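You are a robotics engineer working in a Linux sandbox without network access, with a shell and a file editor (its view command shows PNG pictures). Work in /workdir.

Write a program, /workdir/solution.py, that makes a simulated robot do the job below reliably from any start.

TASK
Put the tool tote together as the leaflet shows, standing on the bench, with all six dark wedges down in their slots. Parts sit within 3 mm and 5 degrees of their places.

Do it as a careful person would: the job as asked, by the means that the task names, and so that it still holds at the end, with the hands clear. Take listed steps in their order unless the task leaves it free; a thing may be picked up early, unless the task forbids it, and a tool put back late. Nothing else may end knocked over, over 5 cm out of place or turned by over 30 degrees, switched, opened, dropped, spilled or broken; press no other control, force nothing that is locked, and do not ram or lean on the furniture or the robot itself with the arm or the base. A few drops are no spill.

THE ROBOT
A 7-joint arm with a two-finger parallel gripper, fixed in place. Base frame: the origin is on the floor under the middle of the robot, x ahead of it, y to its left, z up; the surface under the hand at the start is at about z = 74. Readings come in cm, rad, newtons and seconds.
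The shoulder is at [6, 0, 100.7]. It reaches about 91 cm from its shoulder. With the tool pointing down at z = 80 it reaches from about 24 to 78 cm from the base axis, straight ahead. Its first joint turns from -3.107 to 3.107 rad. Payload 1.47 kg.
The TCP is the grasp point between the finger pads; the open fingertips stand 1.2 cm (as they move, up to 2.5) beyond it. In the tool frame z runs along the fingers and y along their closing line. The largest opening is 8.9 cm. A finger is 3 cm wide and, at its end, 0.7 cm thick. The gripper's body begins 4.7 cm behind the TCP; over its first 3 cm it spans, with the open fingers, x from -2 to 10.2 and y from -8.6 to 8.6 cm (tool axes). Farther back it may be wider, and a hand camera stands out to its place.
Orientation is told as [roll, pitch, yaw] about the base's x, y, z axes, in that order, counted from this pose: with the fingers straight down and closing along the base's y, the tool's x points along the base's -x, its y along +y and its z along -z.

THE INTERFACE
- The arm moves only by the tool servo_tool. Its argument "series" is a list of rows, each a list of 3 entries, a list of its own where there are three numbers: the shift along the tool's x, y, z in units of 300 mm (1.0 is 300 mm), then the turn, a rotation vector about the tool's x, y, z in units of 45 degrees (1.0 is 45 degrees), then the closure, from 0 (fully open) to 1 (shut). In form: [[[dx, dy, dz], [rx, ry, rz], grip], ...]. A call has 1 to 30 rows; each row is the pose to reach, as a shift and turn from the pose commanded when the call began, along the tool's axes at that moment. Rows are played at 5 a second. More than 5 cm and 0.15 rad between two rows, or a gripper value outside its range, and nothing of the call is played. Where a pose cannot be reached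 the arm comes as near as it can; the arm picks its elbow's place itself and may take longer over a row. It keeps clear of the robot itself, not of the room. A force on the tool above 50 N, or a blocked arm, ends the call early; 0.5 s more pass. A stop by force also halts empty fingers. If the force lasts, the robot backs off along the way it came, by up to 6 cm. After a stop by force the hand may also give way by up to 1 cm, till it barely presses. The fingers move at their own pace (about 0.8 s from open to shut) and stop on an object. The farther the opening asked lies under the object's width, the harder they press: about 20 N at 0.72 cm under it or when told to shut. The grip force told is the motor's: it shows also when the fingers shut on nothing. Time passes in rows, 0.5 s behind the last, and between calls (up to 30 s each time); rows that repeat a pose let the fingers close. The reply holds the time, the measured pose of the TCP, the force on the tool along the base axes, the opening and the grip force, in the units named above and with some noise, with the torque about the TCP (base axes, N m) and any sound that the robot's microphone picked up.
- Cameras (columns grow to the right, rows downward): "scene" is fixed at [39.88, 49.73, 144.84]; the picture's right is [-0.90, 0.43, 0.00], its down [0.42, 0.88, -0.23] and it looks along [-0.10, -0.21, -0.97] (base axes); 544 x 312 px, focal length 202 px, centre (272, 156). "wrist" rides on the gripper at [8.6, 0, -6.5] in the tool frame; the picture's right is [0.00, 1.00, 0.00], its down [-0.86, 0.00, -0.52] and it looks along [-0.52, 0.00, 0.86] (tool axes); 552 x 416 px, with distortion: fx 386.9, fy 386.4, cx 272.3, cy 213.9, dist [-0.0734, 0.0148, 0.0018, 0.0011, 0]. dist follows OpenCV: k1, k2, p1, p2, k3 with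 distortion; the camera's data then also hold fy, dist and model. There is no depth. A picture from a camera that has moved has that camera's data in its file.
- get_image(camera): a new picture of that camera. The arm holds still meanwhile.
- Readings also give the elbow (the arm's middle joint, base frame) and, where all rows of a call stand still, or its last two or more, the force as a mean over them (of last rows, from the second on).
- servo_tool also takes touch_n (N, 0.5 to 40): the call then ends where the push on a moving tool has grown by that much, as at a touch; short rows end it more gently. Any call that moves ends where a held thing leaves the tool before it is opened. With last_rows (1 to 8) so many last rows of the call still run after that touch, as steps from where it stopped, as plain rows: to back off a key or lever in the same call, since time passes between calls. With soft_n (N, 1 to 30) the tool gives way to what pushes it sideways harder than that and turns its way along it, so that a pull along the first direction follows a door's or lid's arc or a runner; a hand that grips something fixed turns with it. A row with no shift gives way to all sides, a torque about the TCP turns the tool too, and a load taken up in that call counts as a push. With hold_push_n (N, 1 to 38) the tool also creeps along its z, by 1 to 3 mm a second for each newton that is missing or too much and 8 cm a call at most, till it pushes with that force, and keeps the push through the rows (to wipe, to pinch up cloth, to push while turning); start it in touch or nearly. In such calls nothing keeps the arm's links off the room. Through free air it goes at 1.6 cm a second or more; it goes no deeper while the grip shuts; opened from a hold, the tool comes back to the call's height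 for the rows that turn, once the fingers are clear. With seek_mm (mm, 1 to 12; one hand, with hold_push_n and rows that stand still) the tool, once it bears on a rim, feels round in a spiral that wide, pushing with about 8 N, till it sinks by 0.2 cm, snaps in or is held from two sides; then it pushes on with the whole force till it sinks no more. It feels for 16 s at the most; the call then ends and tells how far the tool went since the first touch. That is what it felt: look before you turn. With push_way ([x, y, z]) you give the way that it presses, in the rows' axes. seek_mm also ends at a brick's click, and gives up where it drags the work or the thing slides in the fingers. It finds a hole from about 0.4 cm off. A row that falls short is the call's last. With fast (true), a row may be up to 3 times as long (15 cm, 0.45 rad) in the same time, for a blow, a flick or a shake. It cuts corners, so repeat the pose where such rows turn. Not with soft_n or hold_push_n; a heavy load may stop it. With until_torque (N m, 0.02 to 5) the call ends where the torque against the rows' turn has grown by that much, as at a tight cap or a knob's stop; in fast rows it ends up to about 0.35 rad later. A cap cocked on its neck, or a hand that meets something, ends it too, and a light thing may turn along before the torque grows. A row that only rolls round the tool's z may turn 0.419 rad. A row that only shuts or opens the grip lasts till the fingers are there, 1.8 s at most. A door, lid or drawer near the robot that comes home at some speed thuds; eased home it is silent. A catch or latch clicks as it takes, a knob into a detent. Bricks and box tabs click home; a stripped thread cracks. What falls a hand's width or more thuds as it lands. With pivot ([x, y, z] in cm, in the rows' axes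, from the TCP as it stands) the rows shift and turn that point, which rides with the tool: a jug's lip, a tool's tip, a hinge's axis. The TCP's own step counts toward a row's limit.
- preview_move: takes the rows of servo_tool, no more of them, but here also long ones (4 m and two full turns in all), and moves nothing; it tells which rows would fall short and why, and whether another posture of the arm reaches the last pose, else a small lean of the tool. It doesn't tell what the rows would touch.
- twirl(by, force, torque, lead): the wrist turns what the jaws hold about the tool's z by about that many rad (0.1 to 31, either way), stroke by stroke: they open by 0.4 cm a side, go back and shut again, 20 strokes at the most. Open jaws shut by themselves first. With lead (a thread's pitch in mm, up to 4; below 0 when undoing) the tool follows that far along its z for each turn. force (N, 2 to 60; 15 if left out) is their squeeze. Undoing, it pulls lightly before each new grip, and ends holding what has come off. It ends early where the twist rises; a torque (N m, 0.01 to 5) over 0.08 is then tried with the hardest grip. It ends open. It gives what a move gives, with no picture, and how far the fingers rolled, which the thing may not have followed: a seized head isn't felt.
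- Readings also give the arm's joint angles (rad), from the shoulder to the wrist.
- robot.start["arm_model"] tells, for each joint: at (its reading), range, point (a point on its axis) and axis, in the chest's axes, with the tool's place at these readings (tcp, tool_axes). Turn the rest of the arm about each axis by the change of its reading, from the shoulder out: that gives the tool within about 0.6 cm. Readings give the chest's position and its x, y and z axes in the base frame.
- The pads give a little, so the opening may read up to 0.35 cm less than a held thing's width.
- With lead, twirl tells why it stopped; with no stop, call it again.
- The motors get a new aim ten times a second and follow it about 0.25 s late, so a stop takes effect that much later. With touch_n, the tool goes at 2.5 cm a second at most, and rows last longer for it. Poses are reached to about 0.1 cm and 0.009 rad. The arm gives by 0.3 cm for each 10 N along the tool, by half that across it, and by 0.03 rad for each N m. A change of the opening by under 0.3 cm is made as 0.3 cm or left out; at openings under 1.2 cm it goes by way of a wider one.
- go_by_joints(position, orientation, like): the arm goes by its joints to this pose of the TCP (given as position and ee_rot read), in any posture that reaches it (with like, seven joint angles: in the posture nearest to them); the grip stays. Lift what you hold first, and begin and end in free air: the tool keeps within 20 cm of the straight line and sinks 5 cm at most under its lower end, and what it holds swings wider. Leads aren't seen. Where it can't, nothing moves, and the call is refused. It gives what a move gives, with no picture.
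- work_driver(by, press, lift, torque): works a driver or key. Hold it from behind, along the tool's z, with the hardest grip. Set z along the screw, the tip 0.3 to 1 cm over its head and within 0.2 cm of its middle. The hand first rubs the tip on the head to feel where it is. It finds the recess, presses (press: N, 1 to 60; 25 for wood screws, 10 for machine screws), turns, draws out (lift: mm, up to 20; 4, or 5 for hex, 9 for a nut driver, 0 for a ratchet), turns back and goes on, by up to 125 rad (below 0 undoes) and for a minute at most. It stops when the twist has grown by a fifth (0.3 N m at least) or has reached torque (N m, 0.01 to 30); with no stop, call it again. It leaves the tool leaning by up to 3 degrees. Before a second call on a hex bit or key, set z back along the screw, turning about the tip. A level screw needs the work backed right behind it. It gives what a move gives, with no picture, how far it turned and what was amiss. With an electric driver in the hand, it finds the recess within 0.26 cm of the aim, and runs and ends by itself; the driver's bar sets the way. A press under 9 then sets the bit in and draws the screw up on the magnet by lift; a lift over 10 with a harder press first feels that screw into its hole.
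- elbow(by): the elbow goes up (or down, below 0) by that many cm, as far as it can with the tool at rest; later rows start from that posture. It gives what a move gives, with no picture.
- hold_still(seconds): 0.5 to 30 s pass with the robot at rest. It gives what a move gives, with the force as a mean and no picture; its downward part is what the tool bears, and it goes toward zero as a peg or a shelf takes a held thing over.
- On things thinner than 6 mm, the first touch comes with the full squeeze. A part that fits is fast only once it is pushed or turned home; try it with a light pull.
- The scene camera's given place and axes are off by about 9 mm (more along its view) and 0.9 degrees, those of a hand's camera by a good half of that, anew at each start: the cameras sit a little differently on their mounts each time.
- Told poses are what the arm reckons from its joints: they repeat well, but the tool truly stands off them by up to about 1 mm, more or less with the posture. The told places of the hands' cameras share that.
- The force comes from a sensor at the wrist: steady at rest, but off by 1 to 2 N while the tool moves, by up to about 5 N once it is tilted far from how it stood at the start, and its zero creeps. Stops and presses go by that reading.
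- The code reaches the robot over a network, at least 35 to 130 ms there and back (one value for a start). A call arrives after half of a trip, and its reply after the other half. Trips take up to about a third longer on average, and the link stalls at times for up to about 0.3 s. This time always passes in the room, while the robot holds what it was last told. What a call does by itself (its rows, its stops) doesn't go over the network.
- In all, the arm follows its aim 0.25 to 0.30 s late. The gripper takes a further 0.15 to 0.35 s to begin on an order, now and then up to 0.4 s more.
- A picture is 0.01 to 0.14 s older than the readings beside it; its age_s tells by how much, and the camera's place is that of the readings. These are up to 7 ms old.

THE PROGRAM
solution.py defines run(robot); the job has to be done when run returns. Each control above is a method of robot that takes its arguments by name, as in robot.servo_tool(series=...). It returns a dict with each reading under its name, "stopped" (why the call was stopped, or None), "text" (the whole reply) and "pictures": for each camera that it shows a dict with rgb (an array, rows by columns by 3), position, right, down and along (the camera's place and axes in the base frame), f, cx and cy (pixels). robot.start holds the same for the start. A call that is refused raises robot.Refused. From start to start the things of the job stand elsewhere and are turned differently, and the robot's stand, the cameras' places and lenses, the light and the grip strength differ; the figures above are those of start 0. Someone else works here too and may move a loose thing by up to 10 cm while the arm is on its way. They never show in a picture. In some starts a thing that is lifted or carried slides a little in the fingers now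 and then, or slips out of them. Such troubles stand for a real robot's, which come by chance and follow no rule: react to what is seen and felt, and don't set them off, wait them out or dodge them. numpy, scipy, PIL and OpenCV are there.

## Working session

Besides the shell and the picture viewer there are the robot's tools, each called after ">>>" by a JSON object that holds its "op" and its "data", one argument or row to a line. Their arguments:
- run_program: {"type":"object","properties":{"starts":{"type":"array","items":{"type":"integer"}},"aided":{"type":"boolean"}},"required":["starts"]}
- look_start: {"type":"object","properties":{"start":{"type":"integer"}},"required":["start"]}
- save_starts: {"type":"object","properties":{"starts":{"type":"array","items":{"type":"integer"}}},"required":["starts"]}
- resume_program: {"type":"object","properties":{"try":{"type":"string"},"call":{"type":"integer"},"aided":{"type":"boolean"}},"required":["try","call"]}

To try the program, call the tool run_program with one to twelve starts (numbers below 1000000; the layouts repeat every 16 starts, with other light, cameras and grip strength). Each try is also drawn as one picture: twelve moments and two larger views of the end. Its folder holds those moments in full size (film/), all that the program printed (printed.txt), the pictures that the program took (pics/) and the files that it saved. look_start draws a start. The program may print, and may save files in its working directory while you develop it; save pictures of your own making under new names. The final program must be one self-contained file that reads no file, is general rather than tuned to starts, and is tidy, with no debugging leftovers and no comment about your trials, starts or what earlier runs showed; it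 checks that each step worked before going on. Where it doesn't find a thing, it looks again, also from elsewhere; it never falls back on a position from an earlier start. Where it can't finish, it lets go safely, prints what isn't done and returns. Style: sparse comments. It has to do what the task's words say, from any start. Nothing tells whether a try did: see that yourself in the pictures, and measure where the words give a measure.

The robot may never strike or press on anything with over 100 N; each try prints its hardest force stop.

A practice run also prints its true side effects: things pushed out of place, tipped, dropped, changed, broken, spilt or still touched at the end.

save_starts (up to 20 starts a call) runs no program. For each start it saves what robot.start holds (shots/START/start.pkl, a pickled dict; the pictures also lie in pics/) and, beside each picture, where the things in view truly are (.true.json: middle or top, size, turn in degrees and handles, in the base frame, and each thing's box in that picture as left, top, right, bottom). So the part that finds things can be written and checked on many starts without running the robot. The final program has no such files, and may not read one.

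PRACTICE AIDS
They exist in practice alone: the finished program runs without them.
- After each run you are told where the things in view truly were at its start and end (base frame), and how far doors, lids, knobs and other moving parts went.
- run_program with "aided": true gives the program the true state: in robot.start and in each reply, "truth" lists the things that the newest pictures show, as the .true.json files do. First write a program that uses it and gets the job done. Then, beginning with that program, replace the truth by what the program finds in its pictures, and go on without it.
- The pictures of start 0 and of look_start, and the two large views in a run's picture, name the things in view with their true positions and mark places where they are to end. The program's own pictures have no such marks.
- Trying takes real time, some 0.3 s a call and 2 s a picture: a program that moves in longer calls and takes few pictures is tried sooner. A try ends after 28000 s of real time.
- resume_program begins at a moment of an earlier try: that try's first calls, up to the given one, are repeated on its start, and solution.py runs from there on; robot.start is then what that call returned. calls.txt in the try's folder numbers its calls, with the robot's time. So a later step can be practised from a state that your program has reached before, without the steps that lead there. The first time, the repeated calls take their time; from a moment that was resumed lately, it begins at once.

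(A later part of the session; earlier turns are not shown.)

```bash
cd /workdir; cat src/40_bench.py src/30_arm.py
```

```text
# ---------------------------------------------------------------- the bench

class Chart:
    """A figure for each spot of the ground round the robot."""
    CELL, LOW = 0.5, -130
    SPOTS = floor_grid((LOW, LOW), (-LOW, -LOW), CELL)

    def __init__(self, values):
        self.values = values

    @classmethod
    def cells(cls, points):
        return np.clip(((points[..., :2] - cls.LOW) / cls.CELL + 0.5).astype(int), 0, len(cls.SPOTS) - 1)

    @classmethod
    def covered(cls, outlines):
        image = np.zeros(cls.SPOTS.shape[:2], np.uint8)
        for points in outlines:
            cv2.fillConvexPoly(image, cv2.convexHull(cls.cells(points).astype(np.int32)), 1)
        return image

    @classmethod
    def distances(cls, covered):
        return cls(cv2.distanceTransform(1 - covered, cv2.DIST_L2, 5) * cls.CELL)

    def __call__(self, points):
        cells = self.cells(points)
        return self.values[cells[..., 1], cells[..., 0]]


def cheapest_way(rates, places, first, last):
    """The cheapest chain of neighbouring cells in a grid, given each cell's place and its cost per cm."""
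    cells, edges = np.arange(rates.size).reshape(rates.shape), []
    rates, places = rates.ravel(), places.reshape(rates.size, -1)
    for step in list(itertools.product((-1, 0, 1), repeat=3))[:13]:
        a, b = (cells[tuple(slice(max(0, k), n + min(0, k)) for k, n in zip(sign * np.array(step), cells.shape))].ravel()
                for sign in (1, -1))
        off = places[a] - places[b]
        costs = (norm(off[:, :-1]) + np.abs(off[:, -1]) + 0.01) * (rates[a] + rates[b])
        edges.append(np.c_[costs, a, b][costs < np.inf])
    costs, a, b = np.concatenate(edges).T
    graph = coo_matrix((costs, (a.astype(int), b.astype(int))), (rates.size,) * 2)
    towards, chain = csgraph.dijkstra(graph, False, cells[last], True)[1], [cells[first]]
    while towards[chain[-1]] >= 0:
        chain.append(towards[chain[-1]])
    return [np.unravel_index(cell, cells.shape) for cell in chain] if chain[-1] == cells[last] else None


class Bench:
    """Knows what stands where, and how to get about and look without touching it."""

    def __init__(self, robot):
        self.arm = Arm(robot)
        self.things, self.level, self.floor = [], 74.0, 0.0
        self.bottom = self.outline = self.square = self.ahead = self.visited = self.fence = None
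        self.held = self.hold = self.first_hold = self.width = None
        self.dice, self.unrest = np.random.default_rng(0), 0.0  # unrest grows while things go wrong

    def of(self, shape):
        return [thing for thing in self.things if thing.shape is shape]

    def set_outline(self, points, ahead):
        """The bench reaches at least as far as these points; the key stand lies along its edge."""
        self.square = spin(heading(self.of(STAND)[0].T[:, 0]) * Z) if self.of(STAND) else np.eye(4)
        local = carry(inv(self.square), points)
        rectangle = carry(self.square, box(*np.c_[local.min(0), local.max(0)].ravel()))
        self.outline, self.ahead, self.visited = rectangle if self.of(STAND) else points, ahead[:2], self.arm.shoulder[None, :2]
        self.widen_fence(points)

    def widen_fence(self, points):
        """The hand keeps off the rack on the right and the wall behind, by staying near where things have stood."""
        left, rays = self.ahead[::-1] * [-1, 1], unit(points - self.arm.shoulder)[:, :2]
        k = np.arctan2(rays @ left, rays @ self.ahead).argmin()
        self.visited = np.r_[self.visited, points[:, :2], points[:, :2] + 20 * left, [points[k, :2] + 18 * rays[k]]]
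        self.fence = ConvexHull(self.visited).equations

    def beyond_fence(self, points):
        return (points[..., :2] @ self.fence[:, :2].T + self.fence[:, 2]).max(-1)

    def room(self, T, opening, most=2.0, floor=0.0):
        """The least gap round the hand at T and what it holds."""
        points = carry(T, np.concatenate([solid.hull for solid in hand(opening)]))
        least = min(points[:, 2].min() - self.level - floor, 11.5 - self.beyond_fence(points).max(), most)
        if self.held:
            least = min(least, carry(T @ self.hold, self.held.shape.hull)[:, 2].min() - self.level + 0.6)
        for thing in self.things:
            if thing is not self.held:
                there = inv(T) @ thing.T
                least = min(least, hand_gap(thing.shape, there, opening, most))
                if self.held:
                    least = min(least, self.held.shape.gap(thing.shape, inv(self.hold) @ there, most))
        return least

    def relief(self, things, margin):
        """How high a point has to be to clear these things by a margin; beyond the fence no height will do."""
        heights = np.zeros(Chart.SPOTS.shape[:2], np.float32)
        for skin in (thing.skin for thing in things):
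            np.maximum.at(heights, tuple(Chart.cells(skin).T[::-1]), skin[:, 2] + margin)
        size = 2 * round(margin / Chart.CELL) + 1
        heights = cv2.dilate(heights, cv2.getStructuringElement(cv2.MORPH_ELLIPSE, (size, size)))
        return Chart(np.where(Chart.distances(Chart.covered([self.visited])).values < 10, heights, 999))

    def low_way(self, goal, opening, headway):
        """Poses that carry what is held low over the bare bench, and round other things or this high over them; or None.

        The way is sought over the tool's turn, and its distance and bearing from the robot.
        """
        arm, others = self.arm, [thing for thing in self.things if thing is not self.held]
        centre, ends = arm.shoulder * [1, 1, 0], np.array([arm.T, goal])
        stages = arm.forward(np.linspace(*arm.solve(ends)[0], 120))[0]
        stages[[0, -1]] = ends
        stages = np.array([pose((spin(-heading(T[:3, 3] - centre) * Z) @ T)[:3, :3]) for T in stages])
        turned = np.cumsum([0] + [norm(rotvec(inv(A) @ B)) + 1e-6 for A, B in zip(stages, stages[1:])])
        picked = np.searchsorted(turned, np.linspace(0, turned[-1], int(turned[-1] / 0.17) + 2))
        end_radii, end_bearings = norm((ends[:, :3, 3] - centre)[:, :2]), heading((ends[:, :3, 3] - centre).T)
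        radii, levels = np.union1d(np.arange(22, 80, 2), end_radii), self.level + np.arange(3, 46, 3.0)
        bearings = np.union1d(np.arange(end_bearings.min() - 0.4, end_bearings.max() + 0.4, 0.04), end_bearings)
        turns = np.array([spin(bearing * Z) for bearing in bearings])
        spots = centre + radii[:, None, None] * turns[:, :3, 0]
        reliefs = {margin: self.relief(others, margin) for margin in (1.0, 2.5)}
        nearness = 1 - Chart.distances(Chart.covered(thing.corners for thing in others)).values / 6
        beyond = Chart.distances(Chart.covered([self.outline])).values / 4
        harm = Chart(4 * nearness.clip(0) + 10 * beyond.clip(None, 1))
        rates, places = [], []
        for stage, angle in zip(stages[picked], turned[picked]):
            thing = underside(carry(stage @ self.hold, self.held.shape.skin), 1.5)
            points = np.r_[thing, underside(carry(stage, hand_skin(round(opening, 1))), 1.5)]
            points, sag = spots[:, :, None] + points @ turns[:, :3, :3].transpose(0, 2, 1), -thing[:, 2].min()
            at_end = np.any([(norm((spots - T[:3, 3])[..., :2]) < 5) & (abs(angle - own) < 0.1)
                             for T, own in zip(ends, turned[[0, -1]])], 0)
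            carried = np.arange(points.shape[2]) < len(thing)
            z = np.where(at_end, *((relief(points) - points[..., 2] + carried * max(0, headway - margin)).max(2)
                                   for margin, relief in reliefs.items()))
            z = z.clip(self.level + 2 - points[0, 0, :, 2].min())
            reached = arm.solve([shift(centre + r * X + level * Z) @ stage for r in radii for level in levels])[1]
            options = np.where(reached.reshape(len(radii), 1, -1) & (levels > z[..., None] - 1.5), levels, np.inf).min(2)
            z = np.where(options < z + 1.5, z, options)
            drop = z - sag - self.level
            rates.append(1 + 0.3 * drop + (0.01 + harm(points[:, :, :len(thing)]).max(2)) * (1 + drop / 10))
            places.append(np.dstack([np.full(z.shape, 11 * angle), spots[..., :2], z.clip(None, 999)]))
        places = np.array(places)
        chain = cheapest_way(np.array(rates), places, *(
            (s, np.searchsorted(radii, r), np.searchsorted(bearings, b)) for s, r, b in zip((0, -1), end_radii, end_bearings)))
        if chain is None:
            return None
        stops, way = [shift(places[cell][1:]) @ turns[cell[2]] @ stages[picked[cell[0]]] for cell in chain], [arm.T]
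        for A, B in zip([arm.T] + stops, stops + [goal]):
            top = max(A[2, 3], B[2, 3])
            for T in shift((top - A[2, 3]) * Z) @ A, shift((top - B[2, 3]) * Z) @ B, B:
                way += line(way[-1], T, 0.25, 0.02) if np.abs(T - way[-1]).max() > 0.01 else []
        way = way[::5] + [goal]
        way[1:-1] = [blend(B, blend(A, C, 0.5), 0.5) for A, B, C in zip(way, way[1:], way[2:])]
        return way[1:]

    def raised(self, T, z, opening, tight):
        """A pose about over T at this height with a clear way between the two, and its joint angles."""
        inward, rise = unit((self.arm.shoulder - T[:3, 3]) * [1, 1, 0]), max(0, z - T[2, 3])
        back = -T[:3, 2] * [1, 1, 0] * min(rise, 8) / max(0.5, -T[2, 2])
        for lean in 0, back, 5 * np.cross(Z, inward), 5 * np.cross(inward, Z):
            options = np.array([shift(k * inward + lean + rise * Z) @ T for k in (0, 1, 2, 4, 7, 11, 16, -5, -10)])
            q, reached = self.arm.solve(options)
            top = options[reached.argmax()]
            if reached.any() and all(self.room(P, opening, 0.7) > tight for P in line(T, top, 1.5)):
                return top, q[reached.argmax()]

    def route(self, goal, opening):
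        """The lowest clear way, in two parts: up and across by the joints, then down."""
        here = self.arm.T
        tight = min(self.room(here, opening), max(self.room(goal, opening), -0.1), 0.7) - 0.15
        off = goal[:3, 3] - here[:3, 3]
        if (norm(off) < 5 or norm(off[:2]) < 2) and norm(rotvec(inv(here) @ goal)) < 0.3:
            if all(self.room(T, opening, 0.7) > tight for T in line(here, goal)):
                return [], line(here, goal)
        for headway in (2.5 if self.held.shape is WEDGE else 4.0, 1.0) if self.held else ():
            way = self.low_way(goal, opening, headway)
            if way and self.arm.solve(way)[1].all() and all(self.room(T, opening, 0.7) > tight for T in way):
                down = 1 + sum(1 for _ in itertools.takewhile(lambda T: norm((T - goal)[:2, 3]) < 0.3, way[-2::-1]))
                return way[:-down], way[-down:]
        for start in self.ways_out(opening, tight):
            for z in min(here[2, 3], goal[2, 3]) + np.array([0, 1.5, 3, 5, 7, 10, 13, 16, 20, 24, 29, 35]):
                tops = self.raised(start, z, opening, tight), self.raised(goal, z, opening, tight)
                if None in tops:
                    continue
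                (A, qa), (B, qb) = tops
                across = self.arm.between(qa, qb)[1:-1] + [B]
                if all(self.room(T, opening, 1.3, self.floor) > 1.2 for T in across[::-1]):
                    out = [] if start is here else line(here, start, 0.5)
                    return out + line(start, A, 1.5) + [A] + across + [B], line(B, goal, 1.5)
        raise Trouble('no clear way')

    def ways_out(self, opening, tight):
        """Where the hand may begin to rise: where it is, or after a small step out from under something."""
        here = self.arm.T
        yield here
        steps = [size * np.r_[np.cos(turn), np.sin(turn), 0.1] for size in (1.5, 4, 8) for turn in np.arange(8) * np.pi / 4]
        starts = (shift(step) @ here for step in [-4 * here[:3, 2], *steps])
        yield from itertools.islice((
            start for start in starts if self.arm.solve(start)[1][0]
            and all(self.room(T, opening, 0.7) > tight for T in line(here, start, 0.5))
            and self.raised(start, self.level + 24, opening, tight)), 2)

    def go(self, poses, opening=None, **options):
        """Follows the poses, minding that what is held stays in the fingers."""
        done = self.arm.follow(poses, opening, **options)
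        if self.held:
            self.held.T = self.arm.T @ self.hold
            if not done:
                self.arm.force()
            if self.arm.opening < self.width - 0.55:
                thing, self.held = self.held, None
                thing.T = self.arm.measured @ self.hold
                thing.T, thing.lost = shift((self.level - thing.corners[:, 2].min()) * Z) @ thing.T, True
                self.arm.move(shift(3 * Z) @ self.arm.T, touch_n=8)
                raise Trouble(f'the {thing.shape.name} slipped out')
        return done

    def travel(self, goal, opening=None, descend=True):
        arm = self.arm
        if not self.held and abs(arm.joints[2]) > 0.35 and self.room(arm.T, arm.opening, 4) > 3.5:
            with contextlib.suppress(arm.robot.Refused):
                arm.by_joints(arm.T)
        across, down = self.route(goal, max(arm.opening, opening or 0))
        if self.floor:
            across, down = across + down, []
        here = arm.T
        lift = list(itertools.takewhile(lambda T: norm((T - here)[:3, 3]) < 3, across)) if self.held else []
        if not self.go(lift, touch_n=10):
            self.go(line(arm.T, here, 0.5))
            raise Trouble(f'the {self.held.shape.name} is caught')
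        if not self.go(across[len(lift):], opening) or not self.go(down if descend else [], opening, touch_n=12):
            self.go(line(arm.T, shift(2 * Z) @ arm.T))
            raise Trouble('stopped on the way')
        if norm((arm.measured - arm.T)[:3, 3]) > 0.2:
            arm.T = arm.measured

    def rise(self, z):
        """Goes about straight up to this height, if the way is clear."""
        T, opening = self.arm.T, self.arm.opening
        raised = self.raised(T, z, opening, min(self.room(T, opening), 0.7) - 0.15)
        if raised:
            self.go(line(T, raised[0], 1.5), touch_n=12)

    def viewpoint(self, target, distance, azimuth, slant=0.55):
        """A free tool pose from which the camera looks at the target, about as asked."""
        asked = np.array(list(itertools.product(np.arange(-7, 9) * np.pi / 8, (0.1, 0.32, 0.55, 0.8), (1, 1.2, 1.5))))
        asked = asked[np.argsort(np.abs(asked[:, 0]) + 2 * np.abs(asked[:, 1] - slant) + 2 * asked[:, 2])]
        poses = np.array([shift(target) @ spin((azimuth + turn) * Z) @ DOWN @ spin((tilt - 0.544) * -Y)
                          @ pose(CAMERA[:3, :3]) @ shift(0, 0, -distance * far) @ inv(CAMERA)
                          for turn, tilt, far in asked])
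        for T in poses[self.arm.solve(poses)[1]]:
            eye = (T @ CAMERA)[:3, 3]
            spots = target + np.outer(np.linspace(0.2, 1, 40), eye - target)
            if self.room(T, FULL, 2, self.floor) > 1.5 and all(
                    t.lost or t is self.held or t.shape.distance(carry(inv(t.T), spots)).min() > 0.3
                    for t in self.things):
                return T

    def view(self, target, distance, azimuth, slant=0.55):
        T = self.viewpoint(np.asarray(target, float), distance, azimuth, slant)
        if T is None:
            return []
        self.travel(T, FULL)
        return [self.arm.picture()]

# ---------------------------------------------------------------- arm

DOWN = pose(np.diag([-1.0, 1.0, -1.0]))
FULL = 8.88
LOWEST, HIGHEST = np.array([[-1.5, -1.3, -1, 0.5, -1.7, 0.2, -2.65], [2.0, 1.5, 1, 3.08, 1.7, 2.7, 2.65]])


class Trouble(Exception):
    """A step went otherwise than planned."""


class Arm:
    def __init__(self, robot):
        self.robot, self.reply, self.camera = robot, robot.start, Camera()
        model = robot.start['arm_model']
        chest = pose(np.transpose(robot.start['chest axes']), robot.start['chest position'])
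        self.zero, self.pivots = np.array(model['at']), carry(chest, model['point'])
        self.axes = unit(np.array(model['axis']) @ chest[:3, :3].T)
        self.twists = [pose(np.cross(np.eye(3), axis), np.cross(pivot, axis)) * np.c_[[1, 1, 1, 0]]
                       for pivot, axis in zip(self.pivots, self.axes)]
        self.home = chest @ pose(np.transpose(model['tool_axes']), model['tcp'])
        self.shoulder = self.pivots[1]
        self.T, self.asked = self.measured, FULL

    @property
    def measured(self):
        return pose(Rotation.from_euler('xyz', self.reply['ee_rot']).as_matrix(), self.reply['position']) @ DOWN

    @property
    def opening(self):
        return self.reply['opening']

    @property
    def joints(self):
        return np.array(self.reply['joint angles'])

    def forward(self, q):
        """Tool poses, and the joints' pivots and axes, for rows of joint angles."""
        T, pivots, axes = np.tile(np.eye(4), (len(q), 1, 1)), [], []
        for pivot, axis, K, angle in zip(self.pivots, self.axes, self.twists, (q - self.zero).T[..., None, None]):
            pivots.append(T[:, :3, :3] @ pivot + T[:, :3, 3])
            axes.append(T[:, :3, :3] @ axis)
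            T = T @ (np.eye(4) + np.sin(angle) * K + (1 - np.cos(angle)) * (K @ K))
        return T @ self.home, np.stack(pivots, 1), np.stack(axes, 1)

    def solve(self, goals):
        """Joint angles with the elbow up for a stack of tool poses, and which of these are within reach."""
        goals = np.reshape(goals, (-1, 4, 4))
        azimuth = heading((goals[:, :3, 3] - 25 * goals[:, :3, 2] - self.shoulder).T)
        q = np.tile([0, 0.3, 0, 1.5, 0, 1.3, 0], (len(goals), 1))
        q[:, 0], q[:, 6] = azimuth, wrap(azimuth - heading(goals[:, :3, 0].T))
        used = [0, 1, 3, 4, 5, 6]
        for _ in range(12):
            T, pivots, axes = self.forward(q)
            error = np.c_[goals[:, :3, 3] - T[:, :3, 3], 15 * np.cross(T[:, :3, :3], goals[:, :3, :3], axis=1).sum(2)]
            reached = norm(error) < 0.03
            if reached.all():
                break
            J = np.dstack([np.cross(axes, T[:, None, :3, 3] - pivots), 30 * axes])[:, used]
            change = np.linalg.solve(J @ J.transpose(0, 2, 1) + 0.5 * np.eye(6), J @ error[..., None])[..., 0]
            q[:, used] += change / np.maximum(1, np.abs(change).max(1) / 0.6)[:, None]
            q = np.clip(q, LOWEST, HIGHEST)
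        return q, reached & (norm((pivots[:, 5] - self.shoulder)[:, :2]) > 15)

    def links(self, q):
        """Points in the forearm and the wrist for rows of joint angles."""
        pivots = self.forward(q)[1]
        return np.stack([pivots[:, 3], (pivots[:, 3] + pivots[:, 5]) / 2, pivots[:, 5], pivots[:, 6]], 1)

    def swing(self, A, B):
        """How far the hand has to turn between two poses, as its camera cannot pass on the robot's side."""
        bearings = heading((np.array([A, B])[:, :3, 3] - self.shoulder).T)
        return abs(np.subtract(*(bearings - wrap(bearings - heading(np.c_[A[:, 0], B[:, 0]])))))

    def between(self, qa, qb):
        ends = self.forward(np.array([qa, qb]))[0]
        sweep = np.abs(qb - qa)
        n = int(max(norm(ends[0, :3, 3] - ends[1, :3, 3]) / 1.8, (sweep[0] + sweep[4:].sum()) / 0.1)) + 2
        return list(self.forward(np.linspace(qa, qb, n))[0])

    def follow(self, poses, opening=None, **options):
        """Plays the poses as rows. Tells whether the last was reached with no stop."""
        if opening is not None:
            self.asked = opening
        poses = [T for A, B in zip([self.T, *poses], poses) for T in line(A, B, 4.5, 0.13)]
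        for first in range(0, len(poses), 25):
            part = poses[first:first + 25]
            rows = [[(D[:3, 3] / 30).tolist(), (rotvec(D) / (np.pi / 4)).tolist(), 1 - self.asked / FULL]
                    for D in inv(self.T) @ np.array(part)]
            self.reply = self.robot.servo_tool(series=rows, **options)
            self.T = part[-1]
            if self.reply['stopped'] or 'out of reach' in self.reply['text']:
                self.T = self.measured
                return False
        return True

    def move(self, goal, step=1.0, **options):
        return self.follow(line(self.T, goal, step, min(0.1, step / 12)), **options)

    def set_opening(self, opening):
        self.follow([self.T] * 3, opening)

    @property
    def felt(self):
        return np.array(self.reply.get('mean force', self.reply['ft_force']))

    def force(self):
        self.follow([self.T] * 3)
        return self.felt

    def by_joints(self, goal):
        self.reply = self.robot.go_by_joints(
            position=goal[:3, 3].tolist(), like=self.solve(goal)[0][0].tolist(),
            orientation=Rotation.from_matrix((goal @ DOWN)[:3, :3]).as_euler('xyz').tolist())
        self.T = self.measured

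    def picture(self):
        return View(self.robot.get_image(camera='wrist')['pictures']['wrist'], self.camera, self.opening)


@functools.lru_cache(None)
def hand_solids(opening):
    knuckle, half = tip_reach(opening) - 5.9, max(5, opening / 2 + 4.15)
    return Solid(finger_blocks(opening)), Solid([
        box(-2, 2, -half, half, -9, knuckle), box(-3.8, 3.8, -5.2, 5.2, -15, -7.7), box(-5, 5, -5, 5, -31, -15),
        box(6.8, 10.4, -2, 2, -8.8, -4.5), box(2, 8, -1, 1, -15, -7)])


def hand(opening):
    return hand_solids(round(float(opening), 1))


@functools.lru_cache(None)
def hand_skin(opening):
    fingers, body = hand(opening)
    return np.r_[skin_of(fingers.blocks, 1.3), skin_of(body.blocks, 2.4)]


def hand_gap(shape, T, opening, most):
    """How far the hand is from a shape at T in the tool's frame; its body keeps some more room."""
    fingers, body = hand(opening)
    return min(fingers.gap(shape, T, most), body.gap(shape, T, most + 0.4) - 0.4)


# For each shape: the axis that the jaws close along, the width there, spots for the pads to cover,
# and whether a corner of the pads may have to do, as on things that lie flat.
PADS = {
    BOTTOM: [(Y, 2.6, [(x, y, 3.3) for x in (12.5, -12.5) for y in (2.6, -2.6)], False)],
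    END: [(X, 1.4, [(0, 0, 14.6), (0, 5, 7), (0, -5, 7)], False), (Z, 1.2, [(1.35, 0, 0.6), (-1.35, 0, 0.6)], True)],
    SIDE: [(Y, 1.2, [(x, 0, z) for x in (0, -1.3, 1.3, -6, 6, -8.8, 8.8) for z in (1.5, 3.9)], False),
           (Z, 5.4, [(x, 0, 2.7) for x in (0, -6, 6)], True)],
    DIVIDER: [(Y, 1.2, [(x, 0, z) for x in (0, -3.8, 3.8) for z in (1.4, 2.6)], False),
              (Z, 4, [(x, 0, 2) for x in (0, -3.8, 3.8)], True)],
    HANDLE: [(Y, 2.4, [(x, 0, 0.8) for x in np.linspace(-12, 12, 17)], False),
             (Y, 2.4, [(0, 0, 0.8)], True), (Z, 1.6, [(x, 0, 0.8) for x in (0, -6, 6)], False)],
    WEDGE: [(Y, 2.4, [(0, 0, 3.2)], True), (X, 1.2, [(0, 0, 3.2)], True)],
}
PAD = at_height(floor_grid((-1.35, -1.1), (1.4, 2.3), 0.18), 0)[..., [0, 2, 1]].reshape(-1, 3)
FULL_BITES = [(0, bite) for bite in (1.4, 0.9, 0.55, 0.3, 0.1)]
CORNER_BITES = list(itertools.product((0, -0.6, 0.6, -0.9, 0.9, -1.2, 1.2), (1.2, 0.8, 0.4, 0.25, 0.1, -0.05, -0.2)))


class Grasps:
    """The ways to hold a shape: tool poses in its frame, with their widths and the pads' area on it.

    Those of a family differ only in how much of the pads they use.
    """

    def __init__(self, shape):
        turns, found, families = np.linspace(0, 2 * np.pi, 48 if shape is WEDGE else 24, endpoint=False), [], {}
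        for (axis, width, spots, corner), sign, turn in itertools.product(PADS[shape], (1, -1), turns):
            ahead = carry(spin(turn * axis), np.roll(axis, 1))
            R = np.c_[np.cross(sign * axis, ahead), sign * axis, ahead]
            for spot, (aside, bite) in itertools.product(spots, CORNER_BITES if corner else FULL_BITES):
                G = pose(R, spot) @ shift(aside, 0, bite - 2.35)
                area = 0.18 ** 2 * min(shape.inside(carry(G, PAD + y * (width / 2 - 0.1) * Y)).sum() for y in (1, -1))
                if (area > (0.5 if corner else 1.2) and hand(width)[1].gap(shape, inv(G), 0.4) >= 0.4
                        and hand(width + 0.4)[0].gap(shape, inv(G), 0.1) >= 0.1):
                    found.append((G, width, area, families.setdefault((width, sign, turn, spot), len(families))))
        self.G, self.width, self.area, self.family = map(np.array, zip(*found))


grasps_of = functools.lru_cache(None)(Grasps)
```

```bash
cd /workdir; cat src/10_geom.py; cat tmp/dev.py; cat tmp/ed.py
```

```text
"""Assembles the tool tote: ends, four wedges, sides, dividers, handle bar, two wedges.

Lengths are in cm and angles in rad. A pose is a 4x4 matrix in the base frame.
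"""
import collections
import contextlib
import functools
import itertools

import cv2
import numpy as np
from scipy.sparse import coo_matrix, csgraph
from scipy.spatial import ConvexHull
from scipy.spatial.transform import Rotation

# ---------------------------------------------------------------- geometry

X, Y, Z = np.eye(3)


def pose(R=np.eye(3), t=(0, 0, 0)):
    T = np.eye(4)
    T[:3, :3], T[:3, 3] = R, t
    return T


def shift(*t):
    return pose(t=t if len(t) == 3 else t[0])


def spin(w):
    return pose(cv2.Rodrigues(np.array(w, float))[0])


def spin_about(point, w):
    return shift(point) @ spin(w) @ shift(-np.asarray(point))


def inv(T):
    return pose(T[:3, :3].T, -T[:3, :3].T @ T[:3, 3])


def rigid(T):
    """The pose freed of rounding errors."""
    u, _, v = np.linalg.svd(T[:3, :3])
    return pose(u @ v, T[:3, 3])


def carry(T, points):
    return np.asarray(points) @ T[:3, :3].T + T[:3, 3]


def rotvec(T):
    return Rotation.from_matrix(T[:3, :3]).as_rotvec()


def norm(v):
    return np.linalg.norm(v, axis=-1)


def unit(v):
    return v / np.maximum(norm(v), 1e-9)[..., None]


def wrap(angle):
    return (angle + np.pi) % (2 * np.pi) - np.pi


def heading(v):
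    return np.arctan2(v[1], v[0])


def blend(A, B, k):
    D = inv(A) @ B
    return A @ shift(D[:3, 3] * k) @ spin(rotvec(D) * k)


def line(A, B, step=1.0, turn=0.1):
    """Poses from A (left out) to B."""
    D = inv(A) @ B
    n = int(max(norm(D[:3, 3]) / step, norm(rotvec(D)) / turn, 1) + 0.999)
    return [blend(A, B, k / n) for k in range(1, n + 1)]


def box(x0, x1, y0, y1, z0, z1, z1_far=None):
    z2 = z1 if z1_far is None else z1_far
    return np.array([[x0, y0, z0], [x1, y0, z0], [x1, y1, z0], [x0, y1, z0],
                     [x0, y0, z1], [x1, y0, z1], [x1, y1, z2], [x0, y1, z2]], float)


def mirrored(blocks, axis):
    return blocks + [b * (1 - 2 * axis) for b in blocks]


def planes(blocks):
    a, b, c = (blocks[:, i] for i in ([0, 4, 0, 1, 2, 3], [1, 5, 1, 2, 3, 0], [2, 6, 5, 6, 7, 4]))
    normals = unit(np.cross(b - a, c - a))
    normals *= np.sign(((a - blocks.mean(1)[:, None]) * normals).sum(2))[..., None]
    return normals, (normals * a).sum(2)


def hidden(normals, offsets, points, eye):
    """Which points have one of these convex blocks between themselves and the eye."""
    flat = normals.reshape(-1, 3).T
    rate = ((eye - points) @ flat).reshape(len(points), -1, 6)
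    rate[np.abs(rate) < 1e-9] = 1e-9
    t = (offsets - (points @ flat).reshape(rate.shape)) / rate
    return (np.where(rate < 0, t, 0).max(2).clip(0) < np.where(rate > 0, t, 1).min(2).clip(None, 1)).any(1)


def skin_of(blocks, spacing):
    points = []
    for b in blocks:
        counts = [int(norm(b[i] - b[0]) / spacing) + 2 for i in (1, 3, 4)]
        u, v, w = (g.reshape(-1, 1) for g in np.meshgrid(*(np.linspace(0, 1, n) for n in counts)))
        low, high = ((b[k] * (1 - u) + b[k + 1] * u) * (1 - v) + (b[k + 3] * (1 - u) + b[k + 2] * u) * v for k in (0, 4))
        points.append((low * (1 - w) + high * w)[(np.c_[u, v, w] % 1 == 0).any(1)])
    points = np.concatenate(points)
    return points[np.unique((points * 4).round(), axis=0, return_index=True)[1]]


def underside(points, cell=1.0):
    """The lowest of these points over each cell of the ground."""
    points = points[np.argsort(points[:, 2])]
    return points[np.unique((points[:, :2] / cell).round(), axis=0, return_index=True)[1]]


class Solid:
    """A body made of convex blocks."""

    def __init__(self, blocks):
        self.blocks = np.array(blocks)
        self.normals, self.offsets = planes(self.blocks)
        self.skin = self.blocks.reshape(-1, 3)
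        self.hull = self.skin[ConvexHull(self.skin).vertices]
        self.low, self.high = self.skin.min(0), self.skin.max(0)
        self.middle, self.radius = (self.low + self.high) / 2, norm(self.high - self.low) / 2

    def distance(self, points):
        heights = (points @ self.normals.reshape(-1, 3).T).reshape(*points.shape[:-1], *self.offsets.shape)
        return (heights - self.offsets).max(-1).min(-1)

    def inside(self, points):
        return self.distance(points) < 1e-6

    def apart(self, A, B):
        """How far its points move between two poses, at most."""
        return norm(carry(A, self.hull) - carry(B, self.hull)).max()

    def gap(self, other, T, most=4.0):
        """How far it is to another solid that stands at T in this one's frame."""
        if norm(carry(T, other.middle) - self.middle) > self.radius + other.radius + most:
            return most
        for solid, points in ((self, carry(T, other.skin)), (other, carry(inv(T), self.skin))):
            points = points[((points > solid.low - most) & (points < solid.high + most)).all(1)]
            if len(points) and most > 0:
                most = min(most, solid.distance(points).min())
        return most


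class Shape(Solid):
    """A kind of thing, with points along its edges and over its skin.

    twins are the half turns that leave it the same, rests the ways it can lie on a bench.
    """

    def __init__(self, name, tone, blocks, twins=(), rests=(), spacing=0.12):
        super().__init__(blocks)
        self.name, self.tone = name, tone
        self.twins = [np.eye(4)] + [spin_about(self.middle, np.pi * axis) for axis in twins]
        self.rests = [self.set_down(spin(w)) for w in [(0, 0, 0), *rests]]
        self.trace_edges(spacing)
        self.skin = skin_of(self.blocks, 1.2 if self.radius > 20 else 0.8)

    def set_down(self, T):
        x, y, _ = carry(T, self.middle)
        return shift(-x, -y, -carry(T, self.hull)[:, 2].min()) @ T

    def trace_edges(self, spacing):
        angles = (np.arange(24) + 0.37) * np.pi / 12
        pairs = [(i, (i + 1) % 4) for i in range(4)]
        pairs += [(i + 4, j + 4) for i, j in pairs] + [(i, i + 4) for i in range(4)]
        rows = []
        for block, (i, j) in itertools.product(self.blocks, pairs):
            length = norm(block[j] - block[i])
            if length < 0.2:
                continue
            n = max(1, int(length / spacing))
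            along = (block[j] - block[i]) / length
            points = block[i] + np.outer((np.arange(n) + 0.5) / n * length, along)
            u = unit(np.cross(along, [0.3, 0.5, 0.8]))
            ring = np.outer(np.cos(angles), u) + np.outer(np.sin(angles), np.cross(along, u))
            for point, solid in zip(points, self.inside(points[:, None] + 0.01 * ring)):
                if solid.sum() not in (0, 12, 24):
                    rows.append([*point, *along, *unit(ring[~solid].mean(0)), np.cos(solid.mean() * np.pi)])
        rows = np.array(rows)
        keys = np.c_[rows[:, :3] * 1.3 / spacing, np.abs(rows[:, 3:6]) * 5].round()
        rows = rows[np.sort(np.unique(keys, axis=0, return_index=True)[1])]
        self.edges, self.along, self.outward, self.sharpness = rows[:, :3], rows[:, 3:6], rows[:, 6:9], rows[:, 9]
        self.range = 11 / ((np.arange(len(rows)) * 0.618) % 1 + 0.01)  # from afar fewer points will do


def slotted_tip(x0, y, half, z0, z1):
    near, far, slot = 11.445, 12.725, 0.64
    return [box(x0, near, y - half, y + half, z0, z1), box(far, 14, y - half, y + half, z0, z1),
            box(near, far, y - half, y - slot, z0, z1), box(near, far, y + slot, y + half, z0, z1)]


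def end_blocks():
    def roof(y):
        return 16.4 - (y - 2.6) * 7.2 / 4.3

    return [box(-1.7, 1.7, -6.9, 6.9, 0, 1.2), box(-0.7, 0.7, -6.9, 6.9, 1.2, 2.56),
            box(-0.7, 0.7, -1.26, 1.26, 2.56, 4.04), box(-0.7, 0.7, -2.6, 2.6, 4.04, 13.36),
            box(-0.7, 0.7, -2.6, 2.6, 15.04, 16.4), box(-0.7, -0.65, -1.24, 1.24, 13.36, 15.04),
            *mirrored([box(-0.7, 0.7, 1.24, 2.6, 13.36, 15.04), box(-0.7, 0.7, 3.94, 4.96, 2.56, 4.04),
                       box(-0.7, 0.7, 2.6, 4.96, 4.04, 16.4, roof(4.96)),
                       box(-0.7, 0.2, 4.96, 6.24, 2.56, roof(4.96), roof(6.24)),
                       box(-0.7, 0.7, 6.24, 6.9, 2.56, roof(6.24), 9.2)], Y)]


def wedge_blocks():
    tip = np.r_[box(-0.4, 0.4, -0.4, 0.4, 0, 1)[:4], box(-0.585, 0.585, -0.585, 0.585, 0, 0.6)[4:]]
    return [box(-0.6, 0.6, -1.2, 1.2, 2.2, 4.2), box(-0.585, 0.585, -0.585, 0.585, 0.6, 2.2), tip]


def stand_blocks():
    cuts = [-16.2] + [(i - 2.5) * 5.6 + d for i in range(6) for d in (-0.67, 0.67)] + [16.2]
    return mirrored([box(-16.2, 16.2, 0.67, 1.8, 0, 2.8)], Y) + [
        box(a, b, -0.67, 0.67, 0, 2.8) for a, b in zip(cuts[::2], cuts[1::2])]


QUARTER = np.pi / 2
BOTTOM = Shape('bottom', 'beech', [box(-10, 10, -4.95, 4.95, 2.6, 4)] + mirrored(
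    [box(5.2, 8, -4.95, 4.95, 0, 2.6)] + mirrored(slotted_tip(10, 2.6, 1.3, 2.6, 4), Y), X), [Z])
END = Shape('end', 'cherry', end_blocks(), [], [X * QUARTER, -X * QUARTER, Y * 1.637, Y * -1.637])
SIDE = Shape('side', 'cherry', [box(-10.45, 10.45, -0.6, 0.2, 0, 5.4), box(-2.76, 2.76, 0.2, 0.6, 0, 5.4)]
             + mirrored([box(4.04, 10.45, 0.2, 0.6, 0, 5.4)], X), [Y], [X * QUARTER, -X * QUARTER, Y * QUARTER])
DIVIDER = Shape('divider', 'pine', [box(-5.35, 5.35, -0.6, 0.6, 0, 4)], [X, Y, Z], [X * QUARTER, Y * QUARTER])
HANDLE = Shape('handle bar', 'pine', mirrored(slotted_tip(0, 0, 1.2, 0, 1.6), X), [X, Y, Z],
               [X * QUARTER, Y * QUARTER])
WEDGE = Shape('wedge', 'walnut', wedge_blocks(), [Z], [Y * QUARTER, X * QUARTER, X * 1.222, X * np.pi], 0.08)
STAND = Shape('key stand', 'deal', stand_blocks(), [Z], spacing=0.2)
LEAFLET = Shape('leaflet', 'paper', [np.r_[box(-21, 21, -9.75, 9.65, 0, 1)[:4], box(-21, 21, 5.4, 5.6, 0, 26.3)[4:]]],
                spacing=0.4)


class Thing:
    def __init__(self, shape, T):
        self.shape, self.T = shape, T
        self.seat = None
        self.lost = False

    @property
    def middle(self):
        return carry(self.T, self.shape.middle)

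    @property
    def corners(self):
        return carry(self.T, self.shape.hull)

    @property
    def skin(self):
        return carry(self.T, self.shape.skin)



# ======== dev wrapper
import pickle, os, time, traceback
RESUME = None
STOP_AFTER = None
MAX_TROUBLE = 2
#DEVCONF
class _R:
    def __init__(s, robot): s.robot, s.start, s.n, s.Refused = robot, robot.start, 0, robot.Refused
    def __getattr__(s, name):
        f = getattr(s.robot, name)
        def g(**k):
            s.n += 1
            o = f(**k)
            if name != 'get_image' and (o['stopped'] or 'out of reach' in o['text'] or 'sound' in o['text'].lower()):
                _log('  !', name, o['stopped'], [l for l in o['text'].split('\n') if 'reach' in l or 'ound' in l])
            return o
        return g
_LOG = []
_S = {'job': None, 'pic': 0, 'r': None}
def _log(*a):
    with open('log.txt', 'a') as f: f.write('%4d %s\n' % (_S['r'].n, ' '.join(str(x) for x in a).replace('np.float64', '')))
def _r(v, n=2): return np.round(v, n).tolist()
SH = {s.name: s for s in (BOTTOM, END, SIDE, DIVIDER, HANDLE, WEDGE, STAND, LEAFLET)}
class _P(pickle.Pickler):
    def persistent_id(s, o): return o.name if isinstance(o, Shape) else 'robot' if isinstance(o, _R) else None
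class _U(pickle.Unpickler):
    def persistent_load(s, i): return _S['r'] if i == 'robot' else SH[i]
    def find_class(s, m, n): return globals()[n] if n in ('Job', 'Arm', 'Thing', 'Seat', 'Camera', 'View', 'Plan', 'Chart') else super().find_class(m, n)
def _state(o): return {k: v for k, v in o.__dict__.items()}
def _save(name):
    j = _S['job']; d = _state(j); a = _state(j.arm); a['reply'] = {k: v for k, v in a['reply'].items() if k != 'pictures'}
    a['camera'] = _state(a['camera']); d['arm'] = a; d['skyline'] = None
    objs = j.things + [s for st in j.steps for s in st]
    class P(_P):
        def persistent_id(s, o):
            if isinstance(o, (Thing, Seat)): return 'obj%d' % objs.index(o)
            return _P.persistent_id(s, o)
    P(open(name, 'wb')).dump((d, [_state(o) for o in objs]))
def _load(name, n_things=16):
    objs = {}
    class U(_U):
        def persistent_load(s, i):
            if i.startswith('obj'): return objs.setdefault(int(i[3:]), object.__new__(Thing))
            return _U.persistent_load(s, i)
    d, states = U(open(name, 'rb')).load()
    for k, st in enumerate(states):
        o = objs.setdefault(k, object.__new__(Thing)); o.__dict__.update(st)
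        if 'gates' in st: o.__class__ = Seat
    j = object.__new__(Job); a = object.__new__(Arm); a.__dict__.update(d['arm']); c = Camera(); c.__dict__.update(a.camera); a.camera = c
    j.__dict__.update(d); j.arm = a
    if not hasattr(j, 'square'):
        j.set_outline(np.c_[j.outline[:, :2], j.outline[:, 0] * 0 + 74], j.facing(j.bottom.T)[:, 0])
    j.skyline = j.relief(j.things, 7)
    if not hasattr(j, 'bumps'): j.bumps = []
    if not hasattr(j, 'taken_hold'): j.taken_hold = j.hold
    for s, new in zip(sum(j.steps, []), sum(leaflet_steps(), [])):
        for k in 'short', 'rise', 'stance', 'misses': setattr(s, k, getattr(new, k))
    return j
def _overlay(j, v):
    im = cv2.resize(v.image[..., ::-1].astype(np.uint8), None, fx=2, fy=2, interpolation=cv2.INTER_CUBIC)
    for t in j.things:
        for p in (v.project(carry(t.T, t.shape.edges[v.visible(t, j.things)]))[0] * 2 + .5).round().astype(int):
            im[p[1]:p[1] + 2, p[0]:p[0] + 2] = (0, 0, 255) if t.lost else (255, 0, 255) if t is j.held else (255, 255, 0) if t in j.tote() else (0, 255, 0)
    return im
def _wrap(cls, name, before=None, after=None):
    old = getattr(cls, name)
    def f(self, *a, **k):
        if before: before(self, *a, **k)
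        o = old(self, *a, **k)
        if after: after(self, o, *a, **k)
        return o
    setattr(cls, name, f)
def _after_look(j, v, **k):
    n = _S['r'].n
    cv2.imwrite('L%04d.jpg' % n, _overlay(j, v), [1, 85]); _save('K%04d.pkl' % n)
    msg = ''
    if j.held:
        f = Fit([j.held], [v], j.things, IN_HAND / 100, v.tool, (2, 2)); h = j.hold @ _S.get('hold0', np.eye(4))
        msg = 'held %.2f/%d d%s r%s' % (f.score, f.count, _r(h[:3, 3]), _r(rotvec(h), 3))
        s = _S.get('seat')
        if s:
            left = j.depth_left(s, j.held.T); w = j.place_of(s, left); leads = [-14 * s.way + 0.8 * Z] if s.shape is HANDLE else s.leads
            msg += ' left %.2f miss %s rot %s' % (left, _r((carry(j.held.T, leads) - carry(w, leads)) @ j.bottom.T[:3, :3] * 10, 1), _r(rotvec(j.held.T @ inv(w)) @ j.bottom.T[:3, :3], 3))
    s = j.steps[4][0]
    for t in j.loose(HANDLE):
        if t is not j.held and len(j.tote()) > 10 and j.engaged(s, t.T): msg += ' bar left %.2f' % j.depth_left(s, t.T)
    f = Fit(j.tote(), [v], j.things, IN_PLAY / 100, None, (2, 2))
    _log('look', msg, 'tote %.2f/%d' % (f.score, f.count), _r(j.bottom.T[:3, 3]), [_r(rotvec(t.T @ inv(j.bottom.T @ t.seat.T)) @ j.bottom.T[:3, 1], 3) for t in j.tote() if t.shape is END and len(j.tote()) > 10] or '', [t.shape.name for t in j.things if t.lost] or '')
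def _before_next(j):
    seats = j.open_seats()
    _S['seat'] = None; _save('S%04d.pkl' % _S['r'].n)
    done = sum(bool(s.thing) for st in j.steps for s in st)
    _log('== next', seats[0].shape.name, 'done', done, 'clock', j.arm.reply.get('clock'), 'cpu', round(time.process_time()))
    if STOP_AFTER is not None and done >= STOP_AFTER: raise SystemExit
def _before_take(j, p):
    _S['hold0'] = p.G
    _log('take', p.thing.shape.name, _r(p.thing.middle, 1), 'G', _r(p.G[:3, 3]), 'tilt', _r(tilts(p.thing.T @ p.twin @ p.grip)), 'w', p.width, 'goal', _r(p.goal if np.ndim(p.goal) == 0 else p.goal[:3, 3], 1))
_wrap(Lookout, 'look', None, _after_look)
_wrap(Job, 'do_next', _before_next)
def _before_free(j):
    if _S.get('troubles', 0) > MAX_TROUBLE: raise SystemExit
_wrap(Job, 'free_hand', _before_free)
_wrap(Job, 'take', _before_take, lambda j, o, p: _log('  opening', j.arm.opening))
_wrap(Job, 'insert', lambda j, s, u: _S.update(seat=s))
_wrap(Job, 'align', lambda j, s, g: _log('align', g, s.misses))
_wrap(Job, 'creep', lambda j, *a: _S.update(n0=_S['r'].n, F=[]), lambda j, o, *a: _log('  creep', o, 'steps', _S['r'].n - _S['n0'] - 1, 'of', _r(a[1]), 'F', [_r(-f @ a[0], 1) for f, g in _S['F']]))
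_wrap(Arm, 'follow', None, lambda a, o, *x, **k: _S.setdefault('F', []).append((a.felt, np.array(a.reply['ft_force']))))
_wrap(Job, 'check', None, lambda j, o, s, t, *a: _log('check', bool(s.thing), t.lost, _r((inv(j.bottom.T @ s.T) @ t.T)[:3, 3]), _r(rotvec(inv(j.bottom.T @ s.T) @ t.T), 3)))
_wrap(Job, 'push', lambda j, s, b: _log('push', _r(j.depth_left(s, b.T))))
_wrap(Job, 'withdraw', lambda j, *a: _log('withdraw'))
_wrap(Lookout, 'candidates', None, lambda j, o, *a: _log('  cand', [(_r(f.score), int(f.count), _r(carry(f.T, a[0].middle), 1), _r(f.T[2, :3], 1)) for f in sorted(o, key=lambda f: -f.score)[:3]], 'cpu', round(time.process_time())))
_wrap(Job, 'find_tote_from_above', None, lambda j, o: _log('from above', not j.bottom.lost, _r(j.bottom.T[:3, 3])))
_wrap(Job, 'drag', lambda j, t: _log('drag', t.shape.name, _r(t.middle, 1)))
_wrap(Job, 'pass_ledge', lambda j, s: _log('pass_ledge'))
_wrap(Bench, 'low_way', None, lambda j, o, *a: _S.update(low=o))
_wrap(Bench, 'route', lambda j, *a: _S.update(low='-'), lambda j, o, *a: j.held and _log('  route', 'short' if _S['low'] == '-' else 'NONE' if _S['low'] is None else 'low' if (o[0] + o[1])[0] is _S['low'][0] else 'OLD', len(o[0]), len(o[1]), 'top', _r(max(carry(T @ j.hold, j.held.shape.hull)[:, 2].min() for T in o[0] + o[1]) - j.level, 1)))
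_wrap(Job, 'press', lambda j, *a: _log('press'))
_wrap(Job, 'set_down', lambda j, *a: _log('set_down'))
_wrap(Job, 'feed', lambda j, s, l: _log('feed', _r(l)))
_wrap(Arm, 'force', None, lambda a, o: _S.get('seat') and _S['seat'].shape is HANDLE and _log('  force', _r(o @ _S['job'].bottom.T[:3, :3]), _r(np.array(a.reply['wrist_torque']) @ _S['job'].bottom.T[:3, :3])))
_wrap(Job, 'advance', lambda j, s, l: _log('advance', _r(l)))
_wrap(Job, 'inspect', lambda j: _log('inspect'), lambda j, o: _log('  inspected', len(j.tote())))
_wrap(Lookout, 'find_again', lambda j, t, g: _log('find', t.shape.name, _r(t.middle, 1)), lambda j, o, t, g: _log('  found', _r(t.middle, 1), 'up', _r(t.T[2, :3])))
_wrap(Lookout, 'survey', None, lambda j, o: _log('survey', len(j.things), 'level', _r(j.level), 'cam', _r(j.arm.camera.offset[:3, 3])))
_oi = Trouble.__init__
Trouble.__init__ = lambda s, m: (_log('TROUBLE', m), _oi(s, m), _S.update(troubles=_S.get('troubles', 0) + (3 if 'not to be seen' in m else 1)))[1]
_run = run
def run(robot):
    r = _S['r'] = _R(robot)
    try:
        if RESUME:
            r.n = int(RESUME[-8:-4]); j = _S['job'] = _load(RESUME); j.assemble(); j.stand_clear()
        else:
            _wrap(Job, '__init__', None, lambda j, o, rb: _S.update(job=j)); _run(r)
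    except SystemExit: pass
    except Exception: _log(traceback.format_exc()); print(traceback.format_exc()[-400:])
    j = _S['job']; print('seated', sum(bool(s.thing) for st in j.steps for s in st), 'cpu', round(time.process_time()))
_wrap(Job, 'thread', lambda j, s, l: (_log('thread'), _S.update(F=[])), lambda j, o, s, l: _log('  threaded', _r(j.depth_left(s, j.held.T)), [_r(f @ j.bottom.T[:3, :3], 1) for f, g in _S['F'][-3:]], [_r(f @ j.way_out(s), 1) for f, g in _S['F']]))
_wrap(Job, 'stir', lambda j, *a: _log('  stir'))
_lw = lengthwise
def lengthwise(fit, views, others):
    o = _lw(fit, views, others); d = (inv(fit.T) @ o.T)[0, 3]
    if abs(d) > 0.3: _log('  lengthwise', _r(d), _r(fit.score), _r(o.score))
    return o
def sub(f,a,b,n=1):
    s=open(f).read(); assert s.count(a)>=1,(f,a); open(f,'w').write(s.replace(a,b) if n==0 else s.replace(a,b,n))
def between(f,a,b,new):
    s=open(f).read(); i=s.index(a); k=s.index(b,i) if b else len(s); open(f,'w').write(s[:i]+new+s[k:])
G,V,A,B,L,P,J,D='src/10_geom.py','src/20_vision.py','src/30_arm.py','src/40_bench.py','src/45_lookout.py','src/50_plan.py','src/60_job.py','tmp/dev.py'
```

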